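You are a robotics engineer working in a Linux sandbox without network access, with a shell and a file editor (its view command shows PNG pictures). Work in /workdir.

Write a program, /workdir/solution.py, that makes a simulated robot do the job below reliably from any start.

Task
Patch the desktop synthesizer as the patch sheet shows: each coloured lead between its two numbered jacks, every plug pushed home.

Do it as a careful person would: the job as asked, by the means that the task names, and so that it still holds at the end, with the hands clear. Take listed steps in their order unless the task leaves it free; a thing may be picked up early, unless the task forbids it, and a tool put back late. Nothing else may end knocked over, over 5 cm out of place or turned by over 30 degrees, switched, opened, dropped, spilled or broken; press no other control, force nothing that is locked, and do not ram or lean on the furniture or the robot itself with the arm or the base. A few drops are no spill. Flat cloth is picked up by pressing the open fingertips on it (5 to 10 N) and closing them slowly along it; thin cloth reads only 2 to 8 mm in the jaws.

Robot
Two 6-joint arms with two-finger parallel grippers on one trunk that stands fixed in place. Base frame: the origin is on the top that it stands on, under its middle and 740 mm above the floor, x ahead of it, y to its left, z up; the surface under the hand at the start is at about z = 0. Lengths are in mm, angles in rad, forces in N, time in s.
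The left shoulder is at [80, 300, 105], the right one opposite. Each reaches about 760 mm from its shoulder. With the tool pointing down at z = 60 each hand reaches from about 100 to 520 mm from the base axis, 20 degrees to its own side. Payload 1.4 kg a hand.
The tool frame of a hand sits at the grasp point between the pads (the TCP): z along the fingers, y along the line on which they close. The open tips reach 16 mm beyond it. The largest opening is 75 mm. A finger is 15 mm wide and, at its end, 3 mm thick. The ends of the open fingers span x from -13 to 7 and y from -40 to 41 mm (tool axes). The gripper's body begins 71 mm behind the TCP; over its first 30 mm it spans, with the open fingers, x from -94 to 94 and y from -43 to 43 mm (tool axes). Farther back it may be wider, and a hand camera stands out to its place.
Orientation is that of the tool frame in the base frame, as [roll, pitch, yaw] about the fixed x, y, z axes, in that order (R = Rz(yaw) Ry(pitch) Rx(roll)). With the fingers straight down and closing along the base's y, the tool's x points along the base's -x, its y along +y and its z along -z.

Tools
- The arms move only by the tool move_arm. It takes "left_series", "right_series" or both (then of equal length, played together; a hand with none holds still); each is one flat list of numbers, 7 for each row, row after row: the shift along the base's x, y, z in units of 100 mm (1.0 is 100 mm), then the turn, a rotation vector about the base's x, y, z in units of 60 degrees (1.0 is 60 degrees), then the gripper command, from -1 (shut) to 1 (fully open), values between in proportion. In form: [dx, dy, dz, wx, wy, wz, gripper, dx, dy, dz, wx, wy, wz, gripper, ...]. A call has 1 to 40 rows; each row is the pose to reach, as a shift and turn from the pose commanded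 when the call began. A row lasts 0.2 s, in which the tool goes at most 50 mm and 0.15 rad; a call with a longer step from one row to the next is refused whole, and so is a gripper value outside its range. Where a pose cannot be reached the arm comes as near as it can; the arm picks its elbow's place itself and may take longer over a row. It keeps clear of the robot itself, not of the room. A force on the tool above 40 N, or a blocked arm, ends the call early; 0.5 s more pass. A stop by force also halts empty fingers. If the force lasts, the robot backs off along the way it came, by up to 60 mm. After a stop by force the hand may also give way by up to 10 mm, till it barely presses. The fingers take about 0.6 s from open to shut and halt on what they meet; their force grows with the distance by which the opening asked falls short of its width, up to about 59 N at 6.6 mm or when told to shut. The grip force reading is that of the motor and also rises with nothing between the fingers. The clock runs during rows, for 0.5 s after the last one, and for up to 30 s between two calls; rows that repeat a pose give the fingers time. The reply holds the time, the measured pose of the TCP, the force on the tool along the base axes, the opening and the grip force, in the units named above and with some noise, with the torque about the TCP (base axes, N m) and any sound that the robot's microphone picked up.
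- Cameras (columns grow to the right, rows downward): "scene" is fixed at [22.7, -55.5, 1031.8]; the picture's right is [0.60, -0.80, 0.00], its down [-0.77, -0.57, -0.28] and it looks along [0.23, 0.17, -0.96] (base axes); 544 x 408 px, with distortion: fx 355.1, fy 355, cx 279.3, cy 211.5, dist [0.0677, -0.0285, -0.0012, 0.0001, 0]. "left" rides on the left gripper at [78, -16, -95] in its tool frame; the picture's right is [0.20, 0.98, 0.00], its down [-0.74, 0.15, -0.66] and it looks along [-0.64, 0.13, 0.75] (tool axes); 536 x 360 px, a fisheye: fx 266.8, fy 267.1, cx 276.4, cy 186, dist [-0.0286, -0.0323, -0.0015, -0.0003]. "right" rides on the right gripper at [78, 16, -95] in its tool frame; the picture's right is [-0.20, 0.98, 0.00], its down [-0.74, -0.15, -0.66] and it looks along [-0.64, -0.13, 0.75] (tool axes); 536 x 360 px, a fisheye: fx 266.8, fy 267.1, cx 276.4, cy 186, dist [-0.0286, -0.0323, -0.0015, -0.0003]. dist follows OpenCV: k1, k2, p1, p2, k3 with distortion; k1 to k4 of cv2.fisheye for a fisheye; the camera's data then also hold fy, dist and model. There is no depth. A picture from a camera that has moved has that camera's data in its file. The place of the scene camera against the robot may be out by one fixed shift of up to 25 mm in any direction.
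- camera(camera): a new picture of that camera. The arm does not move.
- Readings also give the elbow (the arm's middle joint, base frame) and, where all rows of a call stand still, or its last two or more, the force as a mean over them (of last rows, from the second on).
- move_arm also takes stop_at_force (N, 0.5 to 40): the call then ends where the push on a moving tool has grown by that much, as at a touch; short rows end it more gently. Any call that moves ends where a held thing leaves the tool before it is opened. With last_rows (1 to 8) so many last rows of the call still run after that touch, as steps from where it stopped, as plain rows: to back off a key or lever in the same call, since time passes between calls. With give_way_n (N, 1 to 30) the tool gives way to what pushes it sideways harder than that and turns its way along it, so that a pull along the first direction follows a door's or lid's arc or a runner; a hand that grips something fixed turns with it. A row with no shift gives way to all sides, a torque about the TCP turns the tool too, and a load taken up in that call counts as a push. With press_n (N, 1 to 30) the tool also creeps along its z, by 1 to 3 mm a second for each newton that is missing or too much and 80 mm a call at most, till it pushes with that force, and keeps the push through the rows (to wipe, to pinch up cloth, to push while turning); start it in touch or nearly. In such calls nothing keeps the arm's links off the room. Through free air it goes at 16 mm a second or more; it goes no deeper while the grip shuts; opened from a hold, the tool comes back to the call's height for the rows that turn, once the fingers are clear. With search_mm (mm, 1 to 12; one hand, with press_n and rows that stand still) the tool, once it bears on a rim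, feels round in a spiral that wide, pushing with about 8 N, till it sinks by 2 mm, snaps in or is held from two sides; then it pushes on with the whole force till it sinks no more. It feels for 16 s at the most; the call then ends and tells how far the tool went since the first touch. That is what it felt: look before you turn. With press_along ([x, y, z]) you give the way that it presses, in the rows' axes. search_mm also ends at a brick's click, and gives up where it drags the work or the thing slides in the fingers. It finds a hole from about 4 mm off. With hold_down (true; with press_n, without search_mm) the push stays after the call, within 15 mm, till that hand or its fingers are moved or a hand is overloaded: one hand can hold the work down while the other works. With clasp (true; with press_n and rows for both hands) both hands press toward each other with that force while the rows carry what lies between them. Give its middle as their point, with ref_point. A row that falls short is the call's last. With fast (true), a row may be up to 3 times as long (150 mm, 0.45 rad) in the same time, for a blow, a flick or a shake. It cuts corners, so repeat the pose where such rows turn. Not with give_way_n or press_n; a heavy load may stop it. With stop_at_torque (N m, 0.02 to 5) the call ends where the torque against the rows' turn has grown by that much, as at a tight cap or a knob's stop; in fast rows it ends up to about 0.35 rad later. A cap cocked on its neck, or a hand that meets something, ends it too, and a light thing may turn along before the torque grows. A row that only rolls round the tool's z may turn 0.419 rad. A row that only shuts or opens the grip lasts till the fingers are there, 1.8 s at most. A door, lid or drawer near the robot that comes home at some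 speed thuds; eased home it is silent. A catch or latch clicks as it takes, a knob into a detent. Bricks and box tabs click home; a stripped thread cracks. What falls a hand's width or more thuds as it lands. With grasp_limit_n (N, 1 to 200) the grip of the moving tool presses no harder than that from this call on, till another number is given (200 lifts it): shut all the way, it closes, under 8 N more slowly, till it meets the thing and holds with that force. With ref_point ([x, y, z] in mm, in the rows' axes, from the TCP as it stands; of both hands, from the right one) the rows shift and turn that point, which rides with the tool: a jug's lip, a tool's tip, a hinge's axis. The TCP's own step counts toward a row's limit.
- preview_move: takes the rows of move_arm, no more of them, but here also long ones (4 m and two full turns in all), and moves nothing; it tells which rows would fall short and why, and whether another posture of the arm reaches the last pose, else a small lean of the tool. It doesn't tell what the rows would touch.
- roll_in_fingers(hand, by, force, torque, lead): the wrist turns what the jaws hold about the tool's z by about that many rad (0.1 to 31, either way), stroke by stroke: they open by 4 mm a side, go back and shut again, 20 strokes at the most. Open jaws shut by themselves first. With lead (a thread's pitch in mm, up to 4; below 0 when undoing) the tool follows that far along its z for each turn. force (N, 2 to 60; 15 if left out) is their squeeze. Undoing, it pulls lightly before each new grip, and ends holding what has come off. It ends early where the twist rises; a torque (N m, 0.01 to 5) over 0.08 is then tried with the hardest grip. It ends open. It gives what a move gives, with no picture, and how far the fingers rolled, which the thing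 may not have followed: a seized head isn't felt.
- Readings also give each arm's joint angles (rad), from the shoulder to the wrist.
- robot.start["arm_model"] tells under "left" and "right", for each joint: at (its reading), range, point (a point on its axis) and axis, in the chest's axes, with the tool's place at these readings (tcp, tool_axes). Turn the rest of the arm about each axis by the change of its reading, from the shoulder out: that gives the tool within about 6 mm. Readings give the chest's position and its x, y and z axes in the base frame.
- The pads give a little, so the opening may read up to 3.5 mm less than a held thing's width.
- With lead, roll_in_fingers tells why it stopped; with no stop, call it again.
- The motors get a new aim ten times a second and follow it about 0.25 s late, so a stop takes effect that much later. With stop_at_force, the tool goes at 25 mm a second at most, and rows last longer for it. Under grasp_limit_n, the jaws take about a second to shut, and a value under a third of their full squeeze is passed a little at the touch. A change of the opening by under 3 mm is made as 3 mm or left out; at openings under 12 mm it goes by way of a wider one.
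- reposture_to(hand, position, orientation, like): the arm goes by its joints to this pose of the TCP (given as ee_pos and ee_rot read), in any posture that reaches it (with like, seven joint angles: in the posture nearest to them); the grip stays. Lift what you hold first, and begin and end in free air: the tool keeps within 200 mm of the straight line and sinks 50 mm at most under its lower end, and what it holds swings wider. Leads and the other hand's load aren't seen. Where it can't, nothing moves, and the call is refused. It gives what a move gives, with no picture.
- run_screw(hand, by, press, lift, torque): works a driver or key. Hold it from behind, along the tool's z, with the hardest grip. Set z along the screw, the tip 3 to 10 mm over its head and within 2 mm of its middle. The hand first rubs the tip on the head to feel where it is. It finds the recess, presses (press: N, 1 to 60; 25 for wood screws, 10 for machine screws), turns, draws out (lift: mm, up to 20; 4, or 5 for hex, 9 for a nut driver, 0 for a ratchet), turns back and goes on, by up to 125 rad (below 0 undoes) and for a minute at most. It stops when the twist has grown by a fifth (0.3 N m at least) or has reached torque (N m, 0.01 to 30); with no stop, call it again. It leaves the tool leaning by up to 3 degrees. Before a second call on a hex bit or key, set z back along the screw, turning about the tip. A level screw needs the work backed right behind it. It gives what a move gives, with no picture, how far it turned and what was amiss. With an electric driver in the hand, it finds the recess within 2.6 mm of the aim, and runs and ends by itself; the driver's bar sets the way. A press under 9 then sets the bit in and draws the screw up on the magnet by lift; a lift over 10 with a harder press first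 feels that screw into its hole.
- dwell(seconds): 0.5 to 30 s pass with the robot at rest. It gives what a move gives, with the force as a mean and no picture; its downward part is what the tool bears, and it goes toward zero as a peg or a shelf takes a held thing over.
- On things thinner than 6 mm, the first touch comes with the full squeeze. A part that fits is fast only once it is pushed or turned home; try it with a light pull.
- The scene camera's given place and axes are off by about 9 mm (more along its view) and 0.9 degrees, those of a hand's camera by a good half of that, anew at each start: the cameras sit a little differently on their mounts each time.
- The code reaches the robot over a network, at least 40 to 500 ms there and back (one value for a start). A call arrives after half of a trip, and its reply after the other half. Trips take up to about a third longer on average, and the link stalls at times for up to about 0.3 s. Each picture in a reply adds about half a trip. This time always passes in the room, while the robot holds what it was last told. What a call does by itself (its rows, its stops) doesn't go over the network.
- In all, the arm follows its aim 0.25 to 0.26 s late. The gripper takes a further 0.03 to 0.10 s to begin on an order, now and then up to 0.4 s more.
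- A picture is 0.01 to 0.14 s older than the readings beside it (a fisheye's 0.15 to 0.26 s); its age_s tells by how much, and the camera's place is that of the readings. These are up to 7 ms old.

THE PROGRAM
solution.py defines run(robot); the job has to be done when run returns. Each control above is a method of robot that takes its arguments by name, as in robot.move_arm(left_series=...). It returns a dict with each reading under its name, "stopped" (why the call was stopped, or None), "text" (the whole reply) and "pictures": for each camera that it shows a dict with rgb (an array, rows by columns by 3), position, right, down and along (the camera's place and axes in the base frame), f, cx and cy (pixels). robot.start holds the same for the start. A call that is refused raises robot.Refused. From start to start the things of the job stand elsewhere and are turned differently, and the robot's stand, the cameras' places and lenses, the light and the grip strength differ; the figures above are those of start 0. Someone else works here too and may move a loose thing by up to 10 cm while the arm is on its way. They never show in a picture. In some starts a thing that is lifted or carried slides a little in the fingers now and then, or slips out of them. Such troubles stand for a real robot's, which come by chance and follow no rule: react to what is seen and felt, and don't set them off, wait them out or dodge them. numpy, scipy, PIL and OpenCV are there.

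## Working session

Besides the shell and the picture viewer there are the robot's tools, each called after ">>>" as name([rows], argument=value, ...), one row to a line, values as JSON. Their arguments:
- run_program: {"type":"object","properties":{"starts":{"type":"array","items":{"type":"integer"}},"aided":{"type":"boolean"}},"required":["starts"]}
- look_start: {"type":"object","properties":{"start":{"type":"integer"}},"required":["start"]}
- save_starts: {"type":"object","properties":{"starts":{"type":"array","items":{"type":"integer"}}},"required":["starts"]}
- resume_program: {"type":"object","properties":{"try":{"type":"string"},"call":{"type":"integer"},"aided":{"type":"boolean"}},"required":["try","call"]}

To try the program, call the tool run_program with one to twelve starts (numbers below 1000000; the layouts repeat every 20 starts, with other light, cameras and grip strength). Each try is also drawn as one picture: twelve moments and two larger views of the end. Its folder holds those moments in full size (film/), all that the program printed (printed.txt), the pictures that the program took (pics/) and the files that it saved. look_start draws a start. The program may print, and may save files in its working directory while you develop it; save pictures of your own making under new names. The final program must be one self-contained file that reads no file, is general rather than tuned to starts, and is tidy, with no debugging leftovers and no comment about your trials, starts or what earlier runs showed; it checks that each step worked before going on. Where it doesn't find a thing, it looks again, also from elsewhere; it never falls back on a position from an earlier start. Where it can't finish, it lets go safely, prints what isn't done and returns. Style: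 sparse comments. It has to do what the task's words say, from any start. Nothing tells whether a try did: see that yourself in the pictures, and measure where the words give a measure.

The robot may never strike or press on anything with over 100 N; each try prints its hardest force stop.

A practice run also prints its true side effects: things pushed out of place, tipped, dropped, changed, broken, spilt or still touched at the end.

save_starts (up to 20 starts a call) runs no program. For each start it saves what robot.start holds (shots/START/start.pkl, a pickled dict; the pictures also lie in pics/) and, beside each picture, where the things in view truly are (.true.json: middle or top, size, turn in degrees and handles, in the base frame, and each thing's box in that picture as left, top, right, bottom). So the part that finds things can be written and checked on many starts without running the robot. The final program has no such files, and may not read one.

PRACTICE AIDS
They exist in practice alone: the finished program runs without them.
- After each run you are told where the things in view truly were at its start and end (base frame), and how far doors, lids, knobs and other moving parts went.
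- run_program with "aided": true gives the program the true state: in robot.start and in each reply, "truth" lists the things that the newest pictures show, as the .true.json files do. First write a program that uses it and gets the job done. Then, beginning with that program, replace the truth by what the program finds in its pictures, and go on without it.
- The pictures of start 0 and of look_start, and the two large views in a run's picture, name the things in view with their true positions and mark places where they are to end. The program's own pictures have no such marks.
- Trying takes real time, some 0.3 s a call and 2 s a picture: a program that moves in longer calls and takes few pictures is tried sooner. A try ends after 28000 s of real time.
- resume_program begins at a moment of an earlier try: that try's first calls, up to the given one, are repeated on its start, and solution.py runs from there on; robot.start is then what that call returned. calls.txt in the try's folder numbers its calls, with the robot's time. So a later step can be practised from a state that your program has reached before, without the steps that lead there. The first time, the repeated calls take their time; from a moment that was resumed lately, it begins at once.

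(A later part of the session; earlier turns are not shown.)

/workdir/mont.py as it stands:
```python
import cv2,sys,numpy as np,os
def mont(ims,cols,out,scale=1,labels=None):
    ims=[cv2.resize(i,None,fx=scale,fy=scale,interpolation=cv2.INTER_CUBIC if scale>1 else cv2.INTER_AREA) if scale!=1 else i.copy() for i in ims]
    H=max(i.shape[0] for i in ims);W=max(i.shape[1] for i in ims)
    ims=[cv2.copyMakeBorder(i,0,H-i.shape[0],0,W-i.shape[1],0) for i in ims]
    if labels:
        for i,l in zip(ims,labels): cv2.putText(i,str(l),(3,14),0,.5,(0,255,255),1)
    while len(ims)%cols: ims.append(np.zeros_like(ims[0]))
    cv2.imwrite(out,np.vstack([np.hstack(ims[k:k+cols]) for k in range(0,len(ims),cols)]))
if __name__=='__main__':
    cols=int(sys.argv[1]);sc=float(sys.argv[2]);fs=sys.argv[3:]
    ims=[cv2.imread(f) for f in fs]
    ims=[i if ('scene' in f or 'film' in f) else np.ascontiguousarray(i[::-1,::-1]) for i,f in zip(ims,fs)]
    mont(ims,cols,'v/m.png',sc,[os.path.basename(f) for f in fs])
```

```bash
cd /workdir; cat x2.py
```

```text
def aimed(point, yaw, tilt, distance):
    """The tool pointing at `point` from `distance` away."""
    rotation = pointing(yaw, tilt)
    return frame(rotation, point - distance * rotation[:, 2])


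def placed(rotation, part, point):
    """The tool turned by `rotation`, with its point `part` at `point`."""
    return frame(rotation, point - rotation @ part)


def upright(held, yaw, normal=UP):
    """The tool's rotation, with this heading, that has the held plug point straight into the panel."""
    rotation = pointing(yaw, slant(held))
    return turn(np.cross(rotation @ held.axis, -normal)) @ rotation


def slant(held):
    return np.arctan2(held.axis[0], held.axis[2])


def reach(held):
    return (held.front - PAD) @ held.axis


def slanted(angle, distance):
    """A plug in the fingers at this angle to them, with its barrel's face this far from the pads."""
    axis = np.array([np.sin(angle), 0, np.cos(angle)])
    return Plug(PAD + distance * axis, axis)


def crossing(eye_a, point_a, eye_b, point_b):
    """Where the second line of sight comes nearest to the first, and how near."""
    rays = np.array([unit(point_a - eye_a), -unit(point_b - eye_b)]).T
    lengths = np.linalg.lstsq(rays, eye_b - eye_a, rcond=None)[0]
    return eye_b - lengths[1] * rays[:, 1], np.linalg.norm(rays @ lengths - (eye_b - eye_a))


class Patcher:
    GRIP = 19.0

    def __init__(self, robot):
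        self.robot, readings = robot, dict(robot.start)
        self.arms = [Arm(robot, side, readings) for side in ('left', 'right')]
        self.panel = Panel()
        self.patch, self.seated = None, {}

    # Getting to know the desk

    def first_sight(self, arm):
        for x, y in ((275, 90), (275, 180), (250, 0), (330, 60), (220, 120), (330, 200)):
            arm.move(aimed(np.array([x, arm.outward * y, PANEL_HEIGHT]), -arm.outward * 20 * DEG, 15 * DEG, 135))
            view = arm.look('find')
            result = self.panel.search(view)
            if result and len(result[1]) >= 12 and {0, 7} <= set(result[1][result[1] < 16] % 8):
                return view, result
        raise Setback('the synthesizer is not in sight')

    def survey(self, arm):
        arm.opening, side = 75, arm.outward
        view, result = self.first_sight(arm)
        views, results, mount = [view], [result], arm.mount
        guess = frame(turn([0, 0, heading(result[0][:3, 0])]), np.r_[result[0][:2, 3], PANEL_HEIGHT])

        def fit(tips=None):
            sightings = [(self.panel.places(found), pixels) for _, found, pixels in results]
            calibrate(arm, views, sightings, guess, mount, tips)

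        fit()
        for y, yaw, tilt, distance in ((70, 0, 10, 90), (120, -40, 5, 80), (80, -65, 25, 90), (20, -30, 38, 90),
                                       (120, 25, 20, 80), (140, -10, -8, 50)):
            goal = aimed(into(arm.panel, [0, side * y, 0]), side * yaw * DEG, tilt * DEG, distance)
            if arm.solve(goal) is not None and arm.move(goal):
                view = arm.look('cal')
                result = self.panel.search(view, arm.panel)
                if result:
                    views.append(view)
                    results.append(result)
                    fit()
        tips = fingertip_pixels(views, mount)
        dbg.dump('tips_' + arm.side, (tips, mount, arm.mount)); dbg.mark(views[-1], tips, (255, 0, 255), pix=True)  #D
        fit(tips)
        arm.white = paper_tint(views, arm.panel)
        if len(self.panel.marks) == len(JACKS):
            tracked = [(view, self.panel.track(view, arm.panel)) for view in views]
            self.panel.learn(*zip(*[(view, result[0]) for view, result in tracked if result]))

    def read_patch(self, arm):
        for yaw, tilt, distance in ((-20, 62, 170), (-35, 68, 140), (-8, 55, 190), (-25, 72, 110)):
            goal = aimed(into(arm.panel, [BACK + 150, 0, 110]), arm.outward * yaw * DEG, tilt * DEG, distance)
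            if self.patch is None and arm.solve(goal) is not None and arm.move(goal):
                self.patch = read_sheet(arm.look('sheet'), arm.panel)
        dbg.log('patch', self.patch)  #D

    def locate(self, arm, view):
        """The panel's pose in this view, or None; the arm's own idea of it follows."""
        result = self.panel.track(view, arm.panel)
        if result:
            arm.panel = frame(turn([0, 0, heading(result[0][:3, 0])]), result[0][:3, 3])
        return result and result[0]

    def overlook(self, arm, x, y):
        """A pose from which the camera looks down on this place, given in the panel's frame."""
        point = into(arm.panel, [x, y, -35])
        for tilt, distance in ((3, 135), (12, 145), (25, 150), (38, 150)):
            for share in (0, 0.6, 1):
                goal = aimed(point, share * arm.bearing(point), tilt * DEG, distance)
                if arm.solve(goal) is not None:
                    return goal
        return None

    def park(self, arm):
        arm.opening = 0
        arm.move(self.overlook(arm, -45, arm.outward * 310))

    def sort_leads(self):
        """Pairs of an arm and a colour that lies on its side, those next to the synthesizer first."""
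        found = {}
        for arm in self.arms:
            view = arm.look('mat')
            for colour in self.patch:
                plugs = self.loose_plugs(arm, view, colour)[:2]
                if plugs:
                    distance = np.mean([abs(out_of(arm.panel, plug.middle)[1]) for plug in plugs])
                    found.setdefault(colour, []).append((sum(plug.score for plug in plugs), distance, arm.side, arm))
        leads = []
        for colour, jacks in self.patch.items():
            nearer = self.arms[int(sum(JACKS[jack][1] for jack in jacks) < 0)]
            _, distance, _, arm = max(found.get(colour, [(0, np.inf, '', nearer)]))
            leads.append((distance, colour, arm))
        return [(arm, colour) for _, colour, arm in sorted(leads)]

    # Finding and picking up a plug

    def loose_plugs(self, arm, view, colour):
        def over_panel(points):
            local = out_of(arm.panel, points)
            return (local[..., 0] > FRONT) & (local[..., 0] < BACK) & (np.abs(local[..., 1]) < CHEEK)

        def beside_panel(points):
            lifted = view.eye + (points - view.eye) * (view.eye[2] - PANEL_HEIGHT) / (view.eye[2] - 15)
            return ~over_panel(lifted) & (out_of(arm.panel, points)[..., 0] < BACK + 130)

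        standing = [view.project(into(arm.panel, JACKS[jack] + 17 * UP))
                    for jack, name in self.seated.items() if name == colour]
        plugs = []
        for height, allowed in ((15, beside_panel), (PANEL_HEIGHT + BARREL_RADIUS, over_panel)):
            for rough in spot_plugs(view, colour, height, allowed):
                if all(np.linalg.norm(view.project(rough.middle) - pixel) > 16 for pixel in standing):
                    spread = np.array([4, 3, 3, 4 * DEG, 7 * DEG])
                    plug = fit_plug([view], rough, np.cross(UP, rough.axis), spread, colour)
                    plug.front += (plug.middle - view.eye) * (height - plug.middle[2]) / (plug.middle - view.eye)[2]
                    if plug.score > 1.6: dbg.log('   plug', colour, out_of(arm.panel, plug.middle), int(np.degrees(heading(-plug.axis))), float(rough.score), float(plug.score))  #D
                    if plug.score > (2.45 if colour == 'white' else 1.85):
                        plugs.append(plug)
        plugs.sort(key=lambda plug: -plug.score)
        return [plug for index, plug in enumerate(plugs)
                if all(np.linalg.norm(plug.middle - better.middle) > 14 for better in plugs[:index])]

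    def find(self, arm, colour):
        side = arm.outward
        arm.opening = 0
        for x, y in ((-45, 300), (-30, 400), (-30, 190), (60, 300), (-110, 230), (-10, 60), (-120, 60)):
            goal = self.overlook(arm, x, side * y)
            if goal is not None and arm.move(goal):
                view = arm.look('seek')
                plugs = self.loose_plugs(arm, view, colour)
                if plugs:
                    return view, plugs
        raise Setback('not found')

    def grasp_pose(self, arm, plug):
        point = plug.at(-self.GRIP)
        for lean in (25, 20, 15, 8, 0, -10):
            grasp = placed(pointing(heading(-plug.axis), -lean * DEG), PAD, point)
            if arm.solve(grasp) is not None and arm.solve(shifted(grasp, 38 * UP)) is not None:
                return grasp
        raise Setback('the plug lies out of reach')

    def pick(self, arm, colour, view, plug):
        arm.opening = 30
        arm.move(shifted(self.grasp_pose(arm, plug), 38 * UP))
        near = arm.look('near')
        seen = fit_plug([near], plug, np.cross(UP, plug.axis), np.array([4, 3, 3, 4 * DEG, 4 * DEG]), colour)
        middle, gap = crossing(view.eye, plug.middle, near.eye, seen.middle)
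        dbg.log('   near', seen.middle, seen.axis, float(seen.score), 'cross', middle, float(gap))  #D
        if seen.score < 1.7:
            raise Setback('the plug is no longer there')
        middle = near.eye + (seen.middle - near.eye) * (plug.middle[2] - near.eye[2]) / (seen.middle - near.eye)[2]
        axis = unit(seen.axis * [1, 1, 0])
        plug = Plug(middle + BARREL / 2 * axis, axis)
        grasp = self.grasp_pose(arm, plug)
        arm.move(shifted(grasp, 16 * UP), straight=True, pace=15)
        for depth in (4, 8, 12, 16):
            arm.move(shifted(grasp, -depth * UP), straight=True, pace=8, free=False)
            dbg.log('   down', depth, arm.pose[:3, 3] - grasp[:3, 3])  #D
            if arm.pose[2, 3] > grasp[2, 3] - depth + 2.5:
                break
        arm.grip(0, rows=4, grasp_limit_n=200)
        if not 10 < arm.width < 16:
            raise Setback('the grasp missed')
        held = plug.moved(np.linalg.inv(arm.pose))
        arm.rise(arm.pose[2, 3] + 40)
        return self.in_hand(arm, arm.look('held'), colour, held, 6)

    def in_hand(self, arm, view, colour, guess, doubt):
        """The held plug in the tool's frame."""
        tool, guess = arm.pose_at(view.q), slanted(slant(guess), reach(guess))
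        spread = np.array([3, 1.0, 1.2, doubt * DEG, 1.2 * DEG])
        held = fit_plug([view], guess.moved(tool), tool[:3, 1], spread, colour, held=True).moved(np.linalg.inv(tool))
        dbg.log('   held', 'slant', float(np.degrees(slant(held))), 'side', float(np.degrees(held.axis[1])), 'reach', float(reach(held)), 'pad', held.at(-reach(held)), 'tip', held.tip, 'score', float(held.score))  #D
        if not 10 < arm.width < 16 or held.score < 1.2:
            raise Setback('the plug slipped')
        return held

    def lay_down(self, arm):
        """Put a held plug back beside the synthesizer, and lift the open hand clear."""
        if arm.opening == 0 and arm.width > 3:
            point = into(arm.panel, [-40, arm.outward * 270, -35])
            rest = placed(pointing(-arm.outward * 20 * DEG, -25 * DEG), PAD, point + 30 * UP)
            arm.rise(150)
            arm.move(arm.raised(rest, 70), rest)
        arm.grip(30, grasp_limit_n=200)
        arm.rise(150)

    # Standing the plug up in the fingers

    def approach(self, arm, jack, held):
        """A heading with which the arm can push the held plug into the jack, or None."""
        hole = into(arm.panel, JACKS[jack])
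        for share in (0.3, 0.55, 0.8, 1.0, 0.0):
            yaw = share * arm.bearing(hole)
            poses = [placed(upright(held, yaw), held.tip, hole + height * UP) for height in (25, -PIN)]
            if all(arm.solve(pose, 5 * DEG) is not None for pose in poses):
                return yaw
        return None

    def stand_up(self, arm, colour, jack, held):
        angles = [angle for angle in np.arange(15, 50, 5) * DEG
                  if self.approach(arm, jack, slanted(angle - 4 * DEG, reach(held))) is not None]
        if not angles:
            raise Setback('the jack is out of reach')
        for _ in range(3):
            if slant(held) > angles[0] + 13 * DEG:
                held = self.pivot(arm, colour, held, angles[0])
        if slant(held) > angles[0] + 18 * DEG:
            raise Setback('the plug would not stand up')
        return held

    def pivot(self, arm, colour, held, tilt):
        """Hold the plug lightly and swing the hand round its tip, which rests against the cheek."""
        length, leans = reach(held) + PIN, np.linspace(slant(held) - tilt, 0, 7)

        def sweep(x, oblique):
            normal = arm.panel[:3, 1] * arm.outward
            yaw = heading(normal) - arm.outward * oblique
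            foot = into(arm.panel, [x, arm.outward * (CHEEK + PIN_RADIUS), -22])
            poses = [placed(pointing(yaw, tilt), PAD, foot + length * (np.sin(lean) * level(yaw) + np.cos(lean) * UP)
                            + 3 * part * UP - (4 + 4 * part) * level(yaw))
                     for lean, part in zip(leans, np.linspace(0, 1, 7))]
            return shifted(poses[0], 14 * normal), poses, normal

        options = [(x, oblique * DEG) for oblique in (15, 25, 35, 45) for x in (-30, 10, 50)]
        for option in options:
            ready, poses, normal = sweep(*option)
            if all(arm.solve(pose, 4 * DEG) is not None for pose in (shifted(ready, 35 * UP), poses[0], poses[-1])):
                break
        else:
            raise Setback('the cheek is out of reach')
        dbg.log('pivot', option[0], float(np.degrees(option[1])), float(np.degrees(tilt)))  #D
        arm.move(shifted(ready, 35 * UP))
        self.locate(arm, arm.look('cheek'))
        ready, poses, normal = sweep(*option)
        arm.move(ready, straight=True, pace=20)
        arm.grip(0, rows=2, grasp_limit_n=3)
        arm.move(*poses, straight=True, pace=7, free=False)
        arm.insist(poses[-1])
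        arm.grip(0, rows=2, grasp_limit_n=200)
        arm.move(shifted(arm.pose, 8 * normal + 8 * UP), shifted(arm.pose, 10 * normal + 45 * UP),
                 straight=True, pace=20, free=False)
        return self.in_hand(arm, arm.look('stood'), colour, slanted(tilt + 5 * DEG, reach(held)), 9)

    # Plugging in

    def landing(self, arm, q, held, panel):
        """How far the shoulder must drop to bring the tip to the panel, and where it lands in the panel's frame."""
        drop = 0.0
        for _ in range(3):
            there = q + drop * np.eye(6)[1]
            tip = into(arm.pose_at(there), held.tip)
            way = arm.chain.jacobian(there + arm.offsets, tip)[:3, 1] @ panel[:3, :3]
            drop -= out_of(panel, tip)[2] / way[2]
        return drop, out_of(panel, into(arm.pose_at(q + drop * np.eye(6)[1]), held.tip)), -way[2]

    def line_up(self, arm, held, panel, target):
        """Trim the wrist till lowering the shoulder alone would land the tip on the target."""
        for _ in range(6):
            miss = (target - self.landing(arm, arm.q, held, panel)[1])[:2]
            if np.linalg.norm(miss) < 0.6:
                break
            trims = np.eye(6)[3:5] * 0.01
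            effects = np.array([(self.landing(arm, arm.q + trim, held, panel)[1] - target)[:2] + miss
                                for trim in trims])
            arm.follow([arm.q + np.linalg.solve(effects.T, miss) @ trims], hold=0)
        dbg.log('   miss', miss, _)  #D

    def sight_panel(self, arm, tag):
        view = arm.look(tag)
        panel = self.locate(arm, view)
        if panel is None:
            raise Setback('the panel is hidden')
        return view, panel

    def plug_in(self, arm, colour, jack, held):
        yaw = self.approach(arm, jack, held)
        if yaw is None:
            raise Setback('the jack is out of reach')

        def over(panel, offset):
            return placed(upright(held, yaw, panel[:3, 2]), held.tip, into(panel, JACKS[jack] + offset))

        def tip_offset(panel):
            return out_of(panel, into(arm.pose, held.tip)) - JACKS[jack]

        # Between two columns the panel is blank, so that the pin's end shows clearly against it.
        side = -arm.outward if jack - arm.outward in self.seated else arm.outward
        blank = np.array([4, side * 21, 0]) + 16 * (UP - level(yaw))
        arm.move(arm.raised(arm.pose, 25), arm.raised(over(arm.panel, blank), 60), over(arm.panel, blank))
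        for shifts in ([(0, 0), (0, 0), (1.5, 0), (-1.5, 0)], [(0, 0), (0, 0), (0, 1.5), (0, -1.5)]):
            view, panel = self.sight_panel(arm, 'show')
            held = self.in_hand(arm, view, colour, held, 4)
            arm.move(over(panel, 12 * UP), over(panel, 7 * UP), straight=True, pace=12)
            for shift in shifts:
                panel = self.sight_panel(arm, 'hover')[1]
                self.line_up(arm, held, panel, JACKS[jack] + [*shift, 0])
                drop, _, lever = self.landing(arm, arm.q, held, panel)
                shoulder = np.eye(6)[1] / lever
                arm.follow(list(arm.q + np.outer(np.linspace(0.3, 1, 4) * (drop * lever + 9), shoulder)), free=False)
                if tip_offset(panel)[2] < -3:
                    arm.follow([arm.q + 6 * shoulder], free=False)
                view, panel = self.sight_panel(arm, 'land')
                dbg.log('landed', colour, jack, tip_offset(panel), arm.force); dbg.mark(view, [into(panel, JACKS[jack]), into(arm.pose, held.tip)], (255, 0, 0))  #D
                if tip_offset(panel)[2] < -7:
                    return self.push_home(arm, jack, held, panel, yaw)
                # The tip rests on the panel, which tells how far from the camera it really is.
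                eye, height = arm.mount[:3, 3], out_of(panel, view.eye)[2]
                held = Plug(held.front + (held.tip - eye) * (height / (height - tip_offset(panel)[2]) - 1), held.axis)
                dbg.log('   fixed', tip_offset(panel))  #D
                arm.follow([arm.q - 8 * shoulder], free=False)
            arm.move(over(panel, 14 * UP), over(panel, blank), straight=True, pace=12)
        raise Setback('the pin did not find the hole')

    def push_home(self, arm, jack, held, panel, yaw):
        """Push straight down the jack; the soft joints are preloaded for each force, so that the tool keeps its line."""
        arm.snapped = False
        for force in (3, 8, 13, 18, 22, 26, 30, 34):
            depth = out_of(panel, into(arm.pose, held.tip))[2]
            tip = into(panel, JACKS[jack] + max(depth - 10, -PIN - 5) * UP)
            q = arm.nearest(placed(upright(held, yaw, panel[:3, 2]), held.tip, tip), arm.q)
            load = arm.chain.jacobian(q + arm.offsets, tip)[:3].T @ (-force * panel[:3, 2])
            aim = q + arm.sag + np.sign(q - arm.q) * arm.play + load / JOINT_STIFFNESS
            arm.command(list(np.linspace(arm.aim, aim, 4)[1:]))
            dbg.log('   push', force, out_of(panel, into(arm.pose, held.tip)) - JACKS[jack], arm.force)  #D
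            if arm.snapped:
                break
        arm.command([arm.q + arm.sag] * 2)
        arm.grip(30)
        arm.look('let')  #D
        arm.move(shifted(arm.pose, 30 * UP - 12 * level(yaw)), arm.raised(shifted(arm.pose, -45 * level(yaw)), 85),
                 straight=True, pace=25, free=False)
        return arm.snapped

    def connect(self, arm, colour, jack):
        view, plugs = self.find(arm, colour)
        plug = min(plugs[:2], key=lambda plug: plug.middle[0] * self.first)
        dbg.log('PICK', colour, jack, out_of(arm.panel, plug.middle), int(np.degrees(heading(-plug.axis))))  #D
        held = self.pick(arm, colour, view, plug)
        held = self.stand_up(arm, colour, jack, held)
        snapped = self.plug_in(arm, colour, jack, held)
        self.seated[jack] = colour
        dbg.say('IN', colour, jack, snapped)  #D

    def run(self):
        self.first = 1 if int(self.robot.start['left_ee_pos'][0] * 10) % 2 else -1  #D
        dbg.say('first', self.first)  #D
        for arm in self.arms:
            arm.move(aimed(np.array([275, arm.outward * 320, 20]), 0, 10 * DEG, 150))
        for arm in self.arms:
            self.survey(arm)
            self.read_patch(arm)
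            self.park(arm)
        for arm, colour in self.sort_leads():
            for jack in sorted(self.patch[colour], key=lambda jack: -arm.outward * JACKS[jack][1]):
                for _ in range(2):
                    try:
                        self.connect(arm, colour, jack)
                        break
                    except Setback as why:
                        dbg.say('SETBACK', colour, jack, why); dbg.scene(self.robot, 'setback')  #D
                        self.lay_down(arm)
                arm.opening = 0  #D
                self.park(arm)
                dbg.scene(self.robot, f'{colour}{jack}')  #D




class X(Patcher):
    def landing(self, arm, q, held, panel):
        drop = 0.0
        for _ in range(3):
            there = q + drop * np.eye(6)[1]
            tip = into(arm.pose_at(there), held.at(PIN - PIN_RADIUS))
            way = arm.chain.jacobian(there + arm.offsets, tip)[:3, 1] @ panel[:3, :3]
            drop -= (out_of(panel, tip)[2] - PIN_RADIUS) / way[2]
        return drop, out_of(panel, into(arm.pose_at(q + drop * np.eye(6)[1]), held.at(PIN - PIN_RADIUS))), -way[2]

    def in_hand(self, arm, view, colour, guess, doubt):
        return Patcher.in_hand(self, arm, view, colour, guess, 1.2)

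    def stance(self, arm, jack, held, lean):
        hole, length = into(arm.panel, JACKS[jack]), reach(held) + PIN
        for first in np.arange(min(slant(held) - lean, 45 * DEG), 10 * DEG, -4 * DEG):
            for share in (0.3, 0.55, 0.8, 1.0, 0.0):
                yaw = share * arm.bearing(hole)
                if all(arm.solve(placed(pointing(yaw, first), held.tip, hole + z * UP), 5 * DEG) is not None for z in (25, -5)):
                    for last in np.arange(15, 36, 5) * DEG:
                        if all(arm.solve(placed(pointing(yaw, last), PAD, hole + z * UP), 5 * DEG) is not None for z in (length, 12)):
                            return yaw, first, last
        raise Setback('the jack is out of reach')

    def plug_in(self, arm, colour, jack, held):
        lean, squeeze, press = self.params
        yaw, first, last = self.stance(arm, jack, held, lean)
        dbg.log('stance', np.degrees([yaw, first, last]))
        ball = lambda: held.at(PIN - PIN_RADIUS)
        ahead, aside = level(yaw), level(yaw + 90 * DEG)

        def over(panel, offset):
            return placed(pointing(yaw, first), ball(), into(panel, JACKS[jack] + offset))

        def off(panel):
            return out_of(panel, into(arm.pose, ball())) - JACKS[jack]

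        blank = np.array([0, arm.outward * 21, 0]) + 18 * UP - 20 * ahead
        arm.move(arm.raised(arm.pose, 60), arm.raised(over(arm.panel, blank), 70), over(arm.panel, blank))
        view, panel = self.sight_panel(arm, 'show')
        held = self.in_hand(arm, view, colour, held, 4)
        arm.move(over(panel, 15 * UP), over(panel, 10 * UP), straight=True, pace=12)
        for attempt in range(3):
            view, panel = self.sight_panel(arm, 'hover')
            self.line_up(arm, held, panel, JACKS[jack] + 0.7 * ahead)
            drop, _, lever = self.landing(arm, arm.q, held, panel)
            shoulder = np.eye(6)[1] / lever
            arm.follow(list(arm.q + np.outer(np.linspace(0.3, 1, 4) * (drop * lever + 7), shoulder)), free=False)
            dbg.log('touch', off(panel), arm.force); arm.look('touch')
            tip, q = into(arm.pose, ball()), arm.q + 1.5 * shoulder
            forces = [(0, 0), (2.3, 0), (2.3, 0), (-2.3, 0), (-2.3, 0), (2.3, 1), (2.3, 1), (-2.3, 1.5), (-2.3, 1.5), (0, 2.5), (0, 3.5)]
            arm.follow([q] * len(forces), free=False, loads=[(tip, a * aside - b * ahead - 3.5 * UP) for a, b in forces])
            view, panel = self.sight_panel(arm, 'land')
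            hole = into(panel, JACKS[jack])
            pix = view.project(into(arm.pose, ball())) - view.project(hole)
            dbg.log('landed', colour, jack, off(panel), arm.force, 'px', pix); dbg.mark(view, [hole, into(arm.pose, ball())], (255, 0, 0))
            if np.linalg.norm(pix) < 3.5:
                break
            eye, height = arm.mount[:3, 3], out_of(panel, view.eye)[2]
            held = Plug(held.front + (ball() - eye) * ((height - 2) / (height - off(panel)[2]) - 1), held.axis)
            arm.move(shifted(arm.pose, 4 * UP), over(panel, 15 * UP), over(panel, 10 * UP), straight=True, pace=12, free=False)
        else:
            raise Setback('no socket')
        start, normal = arm.pose, panel[:3, 2]
        lever = into(start, PAD) - hole
        length, way = np.linalg.norm(lever), unit(lever)
        dbg.log('arc', float(length), way, float(np.degrees(np.arccos(way[2]))))
        arm.grip(0, rows=1, grasp_limit_n=squeeze)
        goal, lead = pointing(yaw, last), -1.5 * ahead
        goal = turn(np.cross(UP, normal)) @ goal
        path, loads, q = [], [], arm.q
        for part in np.linspace(0.1, 1, 9):
            direction = unit((1 - part) * way + part * normal)
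            rotation = turn(part * turn_vector(goal @ start[:3, :3].T)) @ start[:3, :3]
            q = arm.nearest(placed(rotation, PAD, hole + length * direction), q)
            path.append(q)
            loads.append((hole + length * direction, -press * direction + lead))
        arm.follow(path, free=False, loads=loads)
        for step in range(7):
            view, panel = self.sight_panel(arm, 'arc' if step == 0 else 'sink')
            hole = into(panel, JACKS[jack])
            pad = into(arm.pose, PAD) - hole
            height = pad @ normal
            astray = pad - height * normal
            dbg.log('arc pad', pad, 'depth', float(length - height), 'lead', lead, arm.force)
            if length - height > 11 and np.linalg.norm(astray) < 3:
                break
            lead = lead - 0.2 * astray
            point = hole + (height - (8 if np.linalg.norm(astray) < 5 else 2)) * normal
            q = arm.nearest(placed(goal, PAD, point), arm.q)
            arm.follow([q] * 2, free=False, loads=[(point, lead - press * normal)] * 2)
        arm.grip(0, rows=1, grasp_limit_n=30)
        arm.snapped, start = False, arm.pose
        for force in (12, 18, 23, 28, 32):
            height = (into(arm.pose, PAD) - hole) @ normal
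            point = hole + max(height - 8, length - PIN - 3) * normal
            q = arm.nearest(placed(start[:3, :3], PAD, point), arm.q)
            arm.follow([q] * 3, free=False, hold=0, loads=[(point, -(force - less) * normal) for less in (3, 0, 0)])
            dbg.log('   push', force, into(arm.pose, PAD) - hole - length * normal, arm.force)
            if arm.snapped:
                break
        arm.command([arm.q + arm.sag] * 2)
        arm.grip(30, grasp_limit_n=200)
        arm.look('let')
        arm.move(shifted(arm.pose, 30 * UP - 12 * level(yaw)), arm.raised(shifted(arm.pose, -45 * level(yaw)), 85),
                 straight=True, pace=25, free=False)
        return arm.snapped

    def connect(self, arm, colour, jack):
        view, plugs = self.find(arm, colour)
        plugs = [p for p in plugs if p.axis[0] < -0.9][:2]
        plug = max(plugs, key=lambda plug: plug.middle[0])
        dbg.log('PICK', colour, jack, out_of(arm.panel, plug.middle), int(np.degrees(heading(-plug.axis))))
        held = self.pick(arm, colour, view, plug)
        snapped = self.plug_in(arm, colour, jack, held)
        self.seated[jack] = colour
        dbg.say('IN', colour, jack, snapped)

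    def run(self):
        k = int(self.robot.start['left_ee_pos'][0] * 10) + int(self.robot.start['right_ee_pos'][0] * 10)
        sets = [(25 * DEG, 3, 6), (32 * DEG, 6, 6), (25 * DEG, 6, 8), (32 * DEG, 2, 5)]
        for arm in self.arms:
            arm.move(aimed(np.array([275, arm.outward * 320, 20]), 0, 10 * DEG, 150))
        self.patch = {}
        for arm in self.arms:
            self.survey(arm)
            self.park(arm)
        for n, (side, colour, jack) in enumerate([(0, 'blue', 12), (1, 'orange', 7), (0, 'green', 10), (1, 'purple', 15)]):
            arm, self.params = self.arms[side], sets[(n + k) % 4]
            dbg.log('PARAMS', self.params)
            try:
                self.connect(arm, colour, jack)
            except Setback as why:
                dbg.say('SETBACK', colour, jack, why)
                self.lay_down(arm)
            arm.grip(0)
            self.park(arm); arm.look('seek')
            dbg.scene(self.robot, f'{colour}{jack}')


def run(robot):
    X(robot).run()
```

```bash
cd /workdir; cat dbg.py build.py sh.py sc.py off.py; cat /tmp/d1.py /tmp/s2.py; ls runs; ls runs/* | head -50
```

```text
import numpy as np, pickle, cv2, os, time
np.set_printoptions(precision=1,suppress=True,linewidth=200)
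N=[0]; CALL=[0]; T=[0.]; ON=os.path.basename(os.getcwd())!='workdir'; LAST={}
def fmt(a): return ' '.join(f'{x:.2f}' if isinstance(x,(float,np.floating)) else str(x) for x in a)
def log(*a):
    s=f'[{T[0]:.1f}] '+fmt(a)
    if ON: open('log.txt','a').write(s+'\n')
    else: print(s)
def say(*a): log(*a); print(f'[{T[0]:.0f}]',fmt(a))
def move(arm,r):
    T[0]=r['t']
    extra=[l for l in r['text'].split('\n') if not any(l.startswith(k) for k in ('t:','left_','right_','chest','left joints','right joints'))]
    log('   mv',arm.side[0],arm.pose[:3,3],'lag',np.degrees(arm.aim-arm.q),'F',arm.force,'w',arm.width,*extra)
def picture(arm,view,pic,tag):
    view.n=N[0]; N[0]+=1; log('   pic',view.n,arm.side[0],tag)
    if ON:
        os.makedirs('d',exist_ok=True)
        pickle.dump(dict(pic=pic,q=view.q,pose=view.pose,side=arm.side,tag=tag,tool=arm.pose,mount=arm.mount,offsets=arm.offsets,panel=arm.panel,white=arm.white,t=T[0]),open(f'd/{view.n:03d}.pkl','wb'))
def mark(view,P,col=(0,255,0),pix=False):
    if ON: pickle.dump((view.n,np.asarray(P).reshape(-1,2) if pix else view.project(np.asarray(P,float).reshape(-1,3)),col),open('marks.pkl','ab'))
def dump(name,obj):
    if ON: pickle.dump(obj,open(name+'.pkl','wb'))
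def scene(robot,tag=''):
    r=robot.camera(camera='scene'); n=N[0]; N[0]+=1; log('   pic',n,'s',tag)
    pickle.dump(dict(pic=r['pictures']['scene'],side='scene',tag=tag,t=T[0]),open(f'd/{n:03d}.pkl','wb'))
    if r.get('truth'):
        t=r['truth']; t=t['things'] if isinstance(t,dict) else t
        log('   truth',[(x['name'][:3],x['centre'],x.get('tilt')) for x in t if 'plug' in x['name']])
import sys,re
parts=['p1_core.py','p2_vision.py',sys.argv[2] if len(sys.argv)>2 else 'p3_job.py']
s=''.join(open(p).read() for p in parts)
if len(sys.argv)>1 and sys.argv[1]=='final':
    s='\n'.join(l for l in s.split('\n') if not l.rstrip().endswith('#D'))
    s=re.sub(r"\.look\('[^']*'\)",'.look()',s).replace("look(self, tag='')",'look(self)').replace('Refused as why:','Refused:')
    assert 'dbg' not in s
open('solution.py','w').write(s); open('src.py','w').write(s); compile(s,'s','exec'); print(len(s.split('\n')),'lines')
# sh.py RUN cols scale [crop=x0,y0,x1,y1] [nomark] sel...   sel: number, a:b, or tag
import sys,pickle,glob,numpy as np,cv2
from mont import mont
run=sys.argv[1]; cols=int(sys.argv[2]); sc=float(sys.argv[3]); sel=sys.argv[4:]
crop=[list(map(int,a[5:].split(','))) for a in sel if a.startswith('crop=')]; nomark='nomark' in sel
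sel=[a for a in sel if not a.startswith('crop=') and a!='nomark']
ims=[];lab=[]
for rd in sorted(glob.glob(f'runs/{run}')):
    fs=sorted(glob.glob(rd+'/d/*.pkl')); M={}
    try:
        f=open(rd+'/marks.pkl','rb')
        while True:
            n,p,c=pickle.load(f); M.setdefault(n,[]).append((p,c))
    except Exception: pass
    idx=[]
    for a in sel:
        if ':' in a: idx+=list(range(len(fs)))[slice(*[int(v) if v else None for v in a.split(':')])]
        elif a.lstrip('-').isdigit(): idx.append(int(a)%len(fs))
        else: idx+=[int(l.split()[2]) for l in open(rd+'/log.txt') if '   pic ' in l and l.split()[-1]==a]
    for i in idx:
        d=pickle.load(open(fs[i],'rb')); im=np.ascontiguousarray(d['pic']['rgb'][:,:,::-1]); H,W=im.shape[:2]; hand=d['side']!='scene'
        if hand: im=np.ascontiguousarray(im[::-1,::-1])
        x0,y0,x1,y1=crop[0] if crop and hand else (0,0,W,H)
        im=cv2.resize(im[y0:y1,x0:x1],None,fx=sc,fy=sc,interpolation=cv2.INTER_CUBIC if sc>1 else cv2.INTER_AREA)
        for p,c in ([] if nomark else M.get(i,[])):
            for u,v in p:
                if np.isfinite(u+v) and abs(u)+abs(v)<5000: cv2.circle(im,(int(((W-1-u-x0+.5)*sc-.5)*16),int(((H-1-v-y0+.5)*sc-.5)*16)),16 if sc>=1 else 12,c[::-1],-1,cv2.LINE_AA,4)
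        ims.append(im);lab.append(f"{rd.split('start')[1]}:{i} {d['tag']} {d['side'][0]}")
mont(ims,cols,'v/m.png',1,lab)
# sc.py RUN cols scale sel... : scene pictures, rectified to a top view (x up, y left)
import sys,pickle,glob,numpy as np,cv2
from mont import mont
run=sys.argv[1]; cols=int(sys.argv[2]); sc=float(sys.argv[3]); sel=sys.argv[4:]
ims=[];lab=[]
for rd in sorted(glob.glob(f'runs/{run}')):
    L=[(int(l.split()[2]),l.split()[-1]) for l in open(rd+'/log.txt') if '   pic ' in l and l.split()[3]=='s']
    if sel:
        out=[]
        for a in sel:
            if ':' in a: out+=L[slice(*[int(v) if v else None for v in a.split(':')])]
            elif a.lstrip('-').isdigit(): out.append(L[int(a)])
            else: out+=[x for x in L if x[1].startswith(a)]
        L=sorted(set(out))
    for i,tag in L:
        p=pickle.load(open(f'{rd}/d/{i:03d}.pkl','rb'))['pic']
        xs=np.arange(600,90,-1/sc); ys=np.arange(580,-540,-1/sc)
        P=np.stack([*np.meshgrid(xs,ys,indexing='ij'),np.full((len(xs),len(ys)),30.)],-1)-p['position']
        R=np.array([p['right'],p['down'],p['along']]); c=P@R.T; u=c[...,:2]/c[...,2:]; r2=(u**2).sum(-1,keepdims=True); k=p['dist']
        px=(u*(1+k[0]*r2+k[1]*r2**2)*[p['f'],p['fy']]+[p['cx'],p['cy']]).astype(np.float32)
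        ims.append(cv2.remap(np.ascontiguousarray(p['rgb'][:,:,::-1]),px,None,cv2.INTER_CUBIC)); lab.append(f"{rd.split('start')[1]}:{i} {tag}")
mont(ims,cols,'v/m.png',1,lab)
from src import *
import pickle,glob,re
import dbg
dbg.log=lambda *a:None
ST=pickle.load(open('/workdir/shots/0/start.pkl','rb'))
def load(run,tags=None,side=None):
    out=[]; lag={}; last={}
    for l in open(f'/workdir/runs/{run}/log.txt'):
        m=re.search(r'mv (.) .*?lag \[(.*?)\]',l)
        if m: last[m[1]]=np.array(m[2].split(),float)
        m=re.search(r'pic (\d+) (.) ?(.*)',l)
        if m and m[2]!='s' and (tags is None or m[3].strip() in tags) and (side is None or side[0]==m[2]):
            d=pickle.load(open(f'/workdir/runs/{run}/d/{int(m[1]):03d}.pkl','rb')); v=View(d['pic'],d['q'],d['pose'],d.get('white',np.ones(3))); v.d=d; v.n=int(m[1]); v.lag=last.get(m[2]); out.append(v)
    return out
def arm(side):
    class R: start=ST; camera=lambda camera: ST
    a=Arm(R,side,dict(ST)); a.look(); return a
def panel_of(run):
    P=Panel(); V=load(run,['cal','find'],'left'); T=[(v,P.search(v)) for v in V]; P.learn(*zip(*[(v,r[0]) for v,r in T if r])); return P
import sys; sys.path.insert(0,'/workdir')
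from off import *
import time
def floor_of(v):
    panel=v.d['panel']
    def floor(points):
        lifted = out_of(panel, v.eye + (points - v.eye) * (v.eye[2] - panel[2,3]) / (v.eye[2] - 15))
        on=(lifted[...,0]>FRONT)&(lifted[...,0]<BACK)&(np.abs(lifted[...,1])<CHEEK)
        return np.where((out_of(panel,points)[...,0]>BACK+100)|(np.linalg.norm((points-v.eye)[...,:2],axis=-1)>1.5*(v.eye[2]-15)),np.nan,np.where(on,panel[2,3],panel[2,3]-42))
    return floor
if __name__=='__main__':
  out=[]
  for run in sys.argv[1:]:
    V=load(run,['seek'])[::2]
    for v in V:
        for c in (['blue','green','yellow','red'] if v.d['side']=='left' else ['orange','purple','white']):
            t=time.time(); P=spot_plugs(v,c,floor_of(v)); t=time.time()-t
            for p in P:
                e=[float(x[0]) for x in plug_evidence(v,p.front[None],p.axis[None],c,LYING,1.3)]
                out.append((run,v.n,c,p,e,0,out_of(v.d['panel'],p.middle),t))
  pickle.dump(out,open('/tmp/det_%s.pkl'%sys.argv[1],'wb'))
import re,glob,sys
for rd in sorted(glob.glob(f'/workdir/runs/{sys.argv[1]}')):
    cur='';snap=False
    nums=lambda s:[float(x) for x in s.split()]
    for l in open(rd+'/log.txt'):
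        if m:=re.search(r'PARAMS \((.*), (.*), (.*)\)',l): cur=f'[{float(m[1])*57.3:.0f},{m[2]},{m[3]}]'; snap=False
        if m:=re.search(r'stance \[(.*)\]',l): cur+=' st%.0f/%.0f/%.0f'%tuple(nums(m[1]))
        if m:=re.search(r'held slant (\S+)',l): cur+=f' s{float(m[1]):.0f}'
        if m:=re.search(r'\] touch \[(.*?)\]',l): cur+=' t(%.0f,%.0f,%.0f)'%tuple(nums(m[1]))
        if m:=re.search(r'landed \S+ \d+ \[(.*?)\].*px \[(.*?)\]',l): cur+=' L(%.0f,%.0f,%.0f)px%.1f,%.1f'%tuple(nums(m[1])+nums(m[2]))
        if m:=re.search(r'arc pad \[(.*?)\] depth (\S+)',l): cur+=' a(%.0f,%.0f|%.0f)'%(*nums(m[1])[:2],float(m[2]))
        if 'snap' in l and ' mv ' in l: snap=True
        if m:=re.search(r'push \d+ \[(.*?)\] \[(.*?)\]',l): cur+=f' {nums(m[1])[2]:.0f}/{nums(m[2])[2]:.0f}'+'*'*snap
        if ' IN ' in l or 'SETBACK' in l: print(rd.split('start')[1],*l.split()[2:],cur); cur=''
002_start0
003_start0
004_start0
005_start0
006_start0
007_start0
008_start0
009_start0
010_start0
010_start10
010_start4
011_start0
011_start10
011_start13
011_start14
011_start2
011_start3
011_start4
011_start8
012_start0
012_start10
012_start13
012_start2
012_start3
012_start8
013_start0
013_start10
013_start8
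014_start0
014_start10
014_start13
014_start3
014_start5
014_start8
015_start0
016_start0
016_start13
016_start3
016_start8
017_start0
017_start10
017_start13
017_start8
runs/002_start0:
calls.txt
film
film.png
log.pkl
pics
printed.txt
solution.py

runs/003_start0:
calls.txt
film
film.png
log.pkl
pics
printed.txt
solution.py

runs/004_start0:
calls.txt
film
film.png
log.pkl
pics
printed.txt
solution.py

runs/005_start0:
calls.txt
film
film.png
log.pkl
pics
printed.txt
solution.py

runs/006_start0:
calls.txt
film
film.png
log.pkl
pics
printed.txt
solution.py

runs/007_start0:
calls.txt
film
film.png
log.pkl
```

```bash
cd /workdir; python sc.py '017_*' 2 0.75 -1; grep -v "   mv\|track" runs/017_start13/log.txt | sed -n 20,90p | cut -c1-220; nproc; free -g
```

```text
[51.4]    pic 10 r cal
[51.4] calib right 2 off [ 0.1  0.   0.8  0.7  3.8 -0.2] mount [-1.3  1.4  1.6] [-0.1 -0.2 -0.1] panel [273.7  97.   50. ] -1.68 med px 0.15
[55.4]    pic 11 r cal
[55.4] calib right 3 off [ 0.1 -0.8  1.5  0.9  3.4  0.1] mount [-2.1  1.7  5.2] [-0.2 -0.3 -0.1] panel [273.1  92.6  50.2] -2.03 med px 0.15
[59.1]    pic 12 r cal
[59.1] calib right 4 off [ 0.1 -0.7  0.7  1.1  3.4 -1.9] mount [-3.  -1.3  5.6] [-0.3 -0.4 -0.3] panel [271.2  92.8  50.2] 0.02 med px 0.20
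[63.0]    pic 13 r cal
[63.0] calib right 5 off [ 0.1 -0.6  1.4  0.5  2.9 -1.8] mount [-3.   0.4  3.9] [-0.5 -0.5 -0.4] panel [269.8  93.   49.7] -0.13 med px 0.32
[67.6]    pic 14 r cal
[67.6] calib right 6 off [ 0.1 -0.7  1.4  0.5  2.9 -1.8] mount [-3.   0.5  4.1] [-0.5 -0.5 -0.4] panel [269.9  93.2  49.7] -0.17 med px 0.29
[71.9]    pic 15 r cal
[71.9] calib right 7 off [ 0.1 -0.3  1.   0.6  2.5 -1.6] mount [-1.7  2.3  3.5] [-0.4 -0.7 -0.6] panel [268.9  95.6  50.8] -0.28 med px 0.37
[71.9] calib right 7 off [ 0.1 -0.6  1.4  0.4  2.5 -1.7] mount [-1.6  2.7  4.5] [-0.2 -0.9 -0.4] panel [269.2  94.9  50.7] -0.47 med px 0.40
[76.3] PARAMS (0.5585053606381855, 6, 6)
[77.9]    pic 16 l seek
[77.9]    plug blue [-48.5 247.5 -36.3] 0 0.89 2.41
[77.9]    plug blue [ 26.  221.5 -36.3] 0 0.73 2.20
[77.9] PICK blue 12 [ 26.  221.5 -36.3] 0
[81.3]    pic 17 l near
[81.3]    near [304.  323.7  13.8] [-1.   0.  -0.1] 2.43 cross [303.1 323.4  18.1] 0.35
[85.7]    down 4 [-1.2  1.   9.7]
[89.3]    pic 18 l held
[89.3]    held slant 69.52 side 1.31 reach 16.60 pad [-0.9  0.2 11. ] tip [42.8  1.3 27.3] score 1.77
[89.3] stance [-12.8  37.5  15. ]
[93.5]    pic 19 l show
[93.5]    held slant 69.53 side 1.10 reach 17.95 pad [-0.8 -0.9 10.8] tip [44.1  0.  27.6] score 2.53
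[96.4]    pic 20 l hover
[100.0]    miss [0.5 0.1] 3
[101.8] touch [0.4 0.1 2.1] [-2.6  2.8  5.5]
[101.8]    pic 21 l touch
[105.5]    pic 22 l land
[105.5] landed blue 12 [-0.8  0.4 -0.4] [ 1.6 -0.8  2.6] px [ 0.8 -1.5]
[105.5] arc 43.99 [ 0.5 -0.1  0.8] 32.28
[110.5]    pic 23 l arc
[110.5] arc pad [11.4 -2.5 42.3] depth 1.46 lead [-1.5  0.3 -0. ] [ 0.1 -0.3  2.4]
[112.6]    pic 24 l sink
[112.6] arc pad [-12.3   4.8  38.3] depth 5.89 lead [-3.6  0.8  0. ] [ 2.4 -0.2  4.3]
[114.6]    pic 25 l sink
[114.6] arc pad [-8.9  2.4 35.5] depth 8.63 lead [-1.  -0.2 -0. ] [-1.7  0.5  6.8]
[116.7]    pic 26 l sink
[116.7] arc pad [-7.5  1.9 33. ] depth 11.08 lead [ 0.9 -0.7 -0. ] [-3.3 -1.   7.8]
[118.7]    pic 27 l sink
[118.7] arc pad [-6.2  1.7 30.6] depth 13.45 lead [ 2.5 -1.  -0.1] [-4.2 -1.1  9.4]
[120.7]    pic 28 l sink
[120.7] arc pad [-3.9  1.1 28. ] depth 16.08 lead [ 3.8 -1.4 -0.1] [-5.5  0.3  8.3]
[122.8]    pic 29 l sink
[122.8] arc pad [ 3.  -0.7 21.2] depth 22.72 lead [ 4.7 -1.6 -0.1] [-3.7  1.6  8.1]
[126.3]    push 12 [ -0.3   0.2 -30.3] [-0.5  1.6 11.6]
[127.7]    push 18 [ -1.1   0.6 -32.8] [ 0.7  1.7 19.1]
[129.1]    push 23 [ -1.1   1.5 -38.4] [ 0.9 -1.1 20.6]
[130.5]    push 28 [ -2.7   2.3 -39.5] [ 1.3  0.5 20.3]
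[131.9]    push 32 [ -3.2   4.3 -41.3] [ 1.2 -3.9 22.6]
[135.0]    pic 30 l let
[137.6] IN blue 12 False
[142.5]    pic 31 l seek
[142.5]    pic 32 s blue12
[142.5]    truth [('red', [210.0, 525.0, 15.0], 90), ('red', [285.0, 499.0, 15.0], 90), ('yel', [210.0, 467.0, 15.0], 90), ('yel', [285.0, 441.0, 15.0], 90), ('gre', [210.0, 409.0, 15.0], 90), ('gre', [285.0, 383.0, 15.0
[142.5] PARAMS (0.4363323129985824, 6, 8)
[144.9]    pic 33 r seek
[144.9]    plug orange [ -56.4 -263.3  -35.7] -1 1.00 2.78
[144.9]    plug orange [  17.7 -288.   -35.7] 0 0.92 2.75
[144.9] PICK orange 7 [  17.7 -288.   -35.7] 0
[148.2]    pic 34 r near
[148.2]    near [ 283.8 -195.3   11.9] [-1.  0.  0.] 2.79 cross [ 283.1 -194.9   17.6] 1.64
[152.5]    down 4 [-0.8 -0.2  1.4]
[156.1]    pic 35 r held
[156.1]    held slant 64.32 side -0.96 reach 18.73 pad [-0.5  0.1 10.1] tip [43.4 -0.8 31.2] score 2.40
[156.1] stance [15.3 39.3 15. ]
[160.5]    pic 36 r show
[160.5]    held slant 64.41 side -0.63 reach 18.44 pad [-0.7  0.2 10.4] tip [43.  -0.3 31.3] score 2.60
[163.3]    pic 37 r hover
2
               total        used        free      shared  buff/cache   available
Mem:               3           0           3           0           0           3
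Swap:              0           0           0
```

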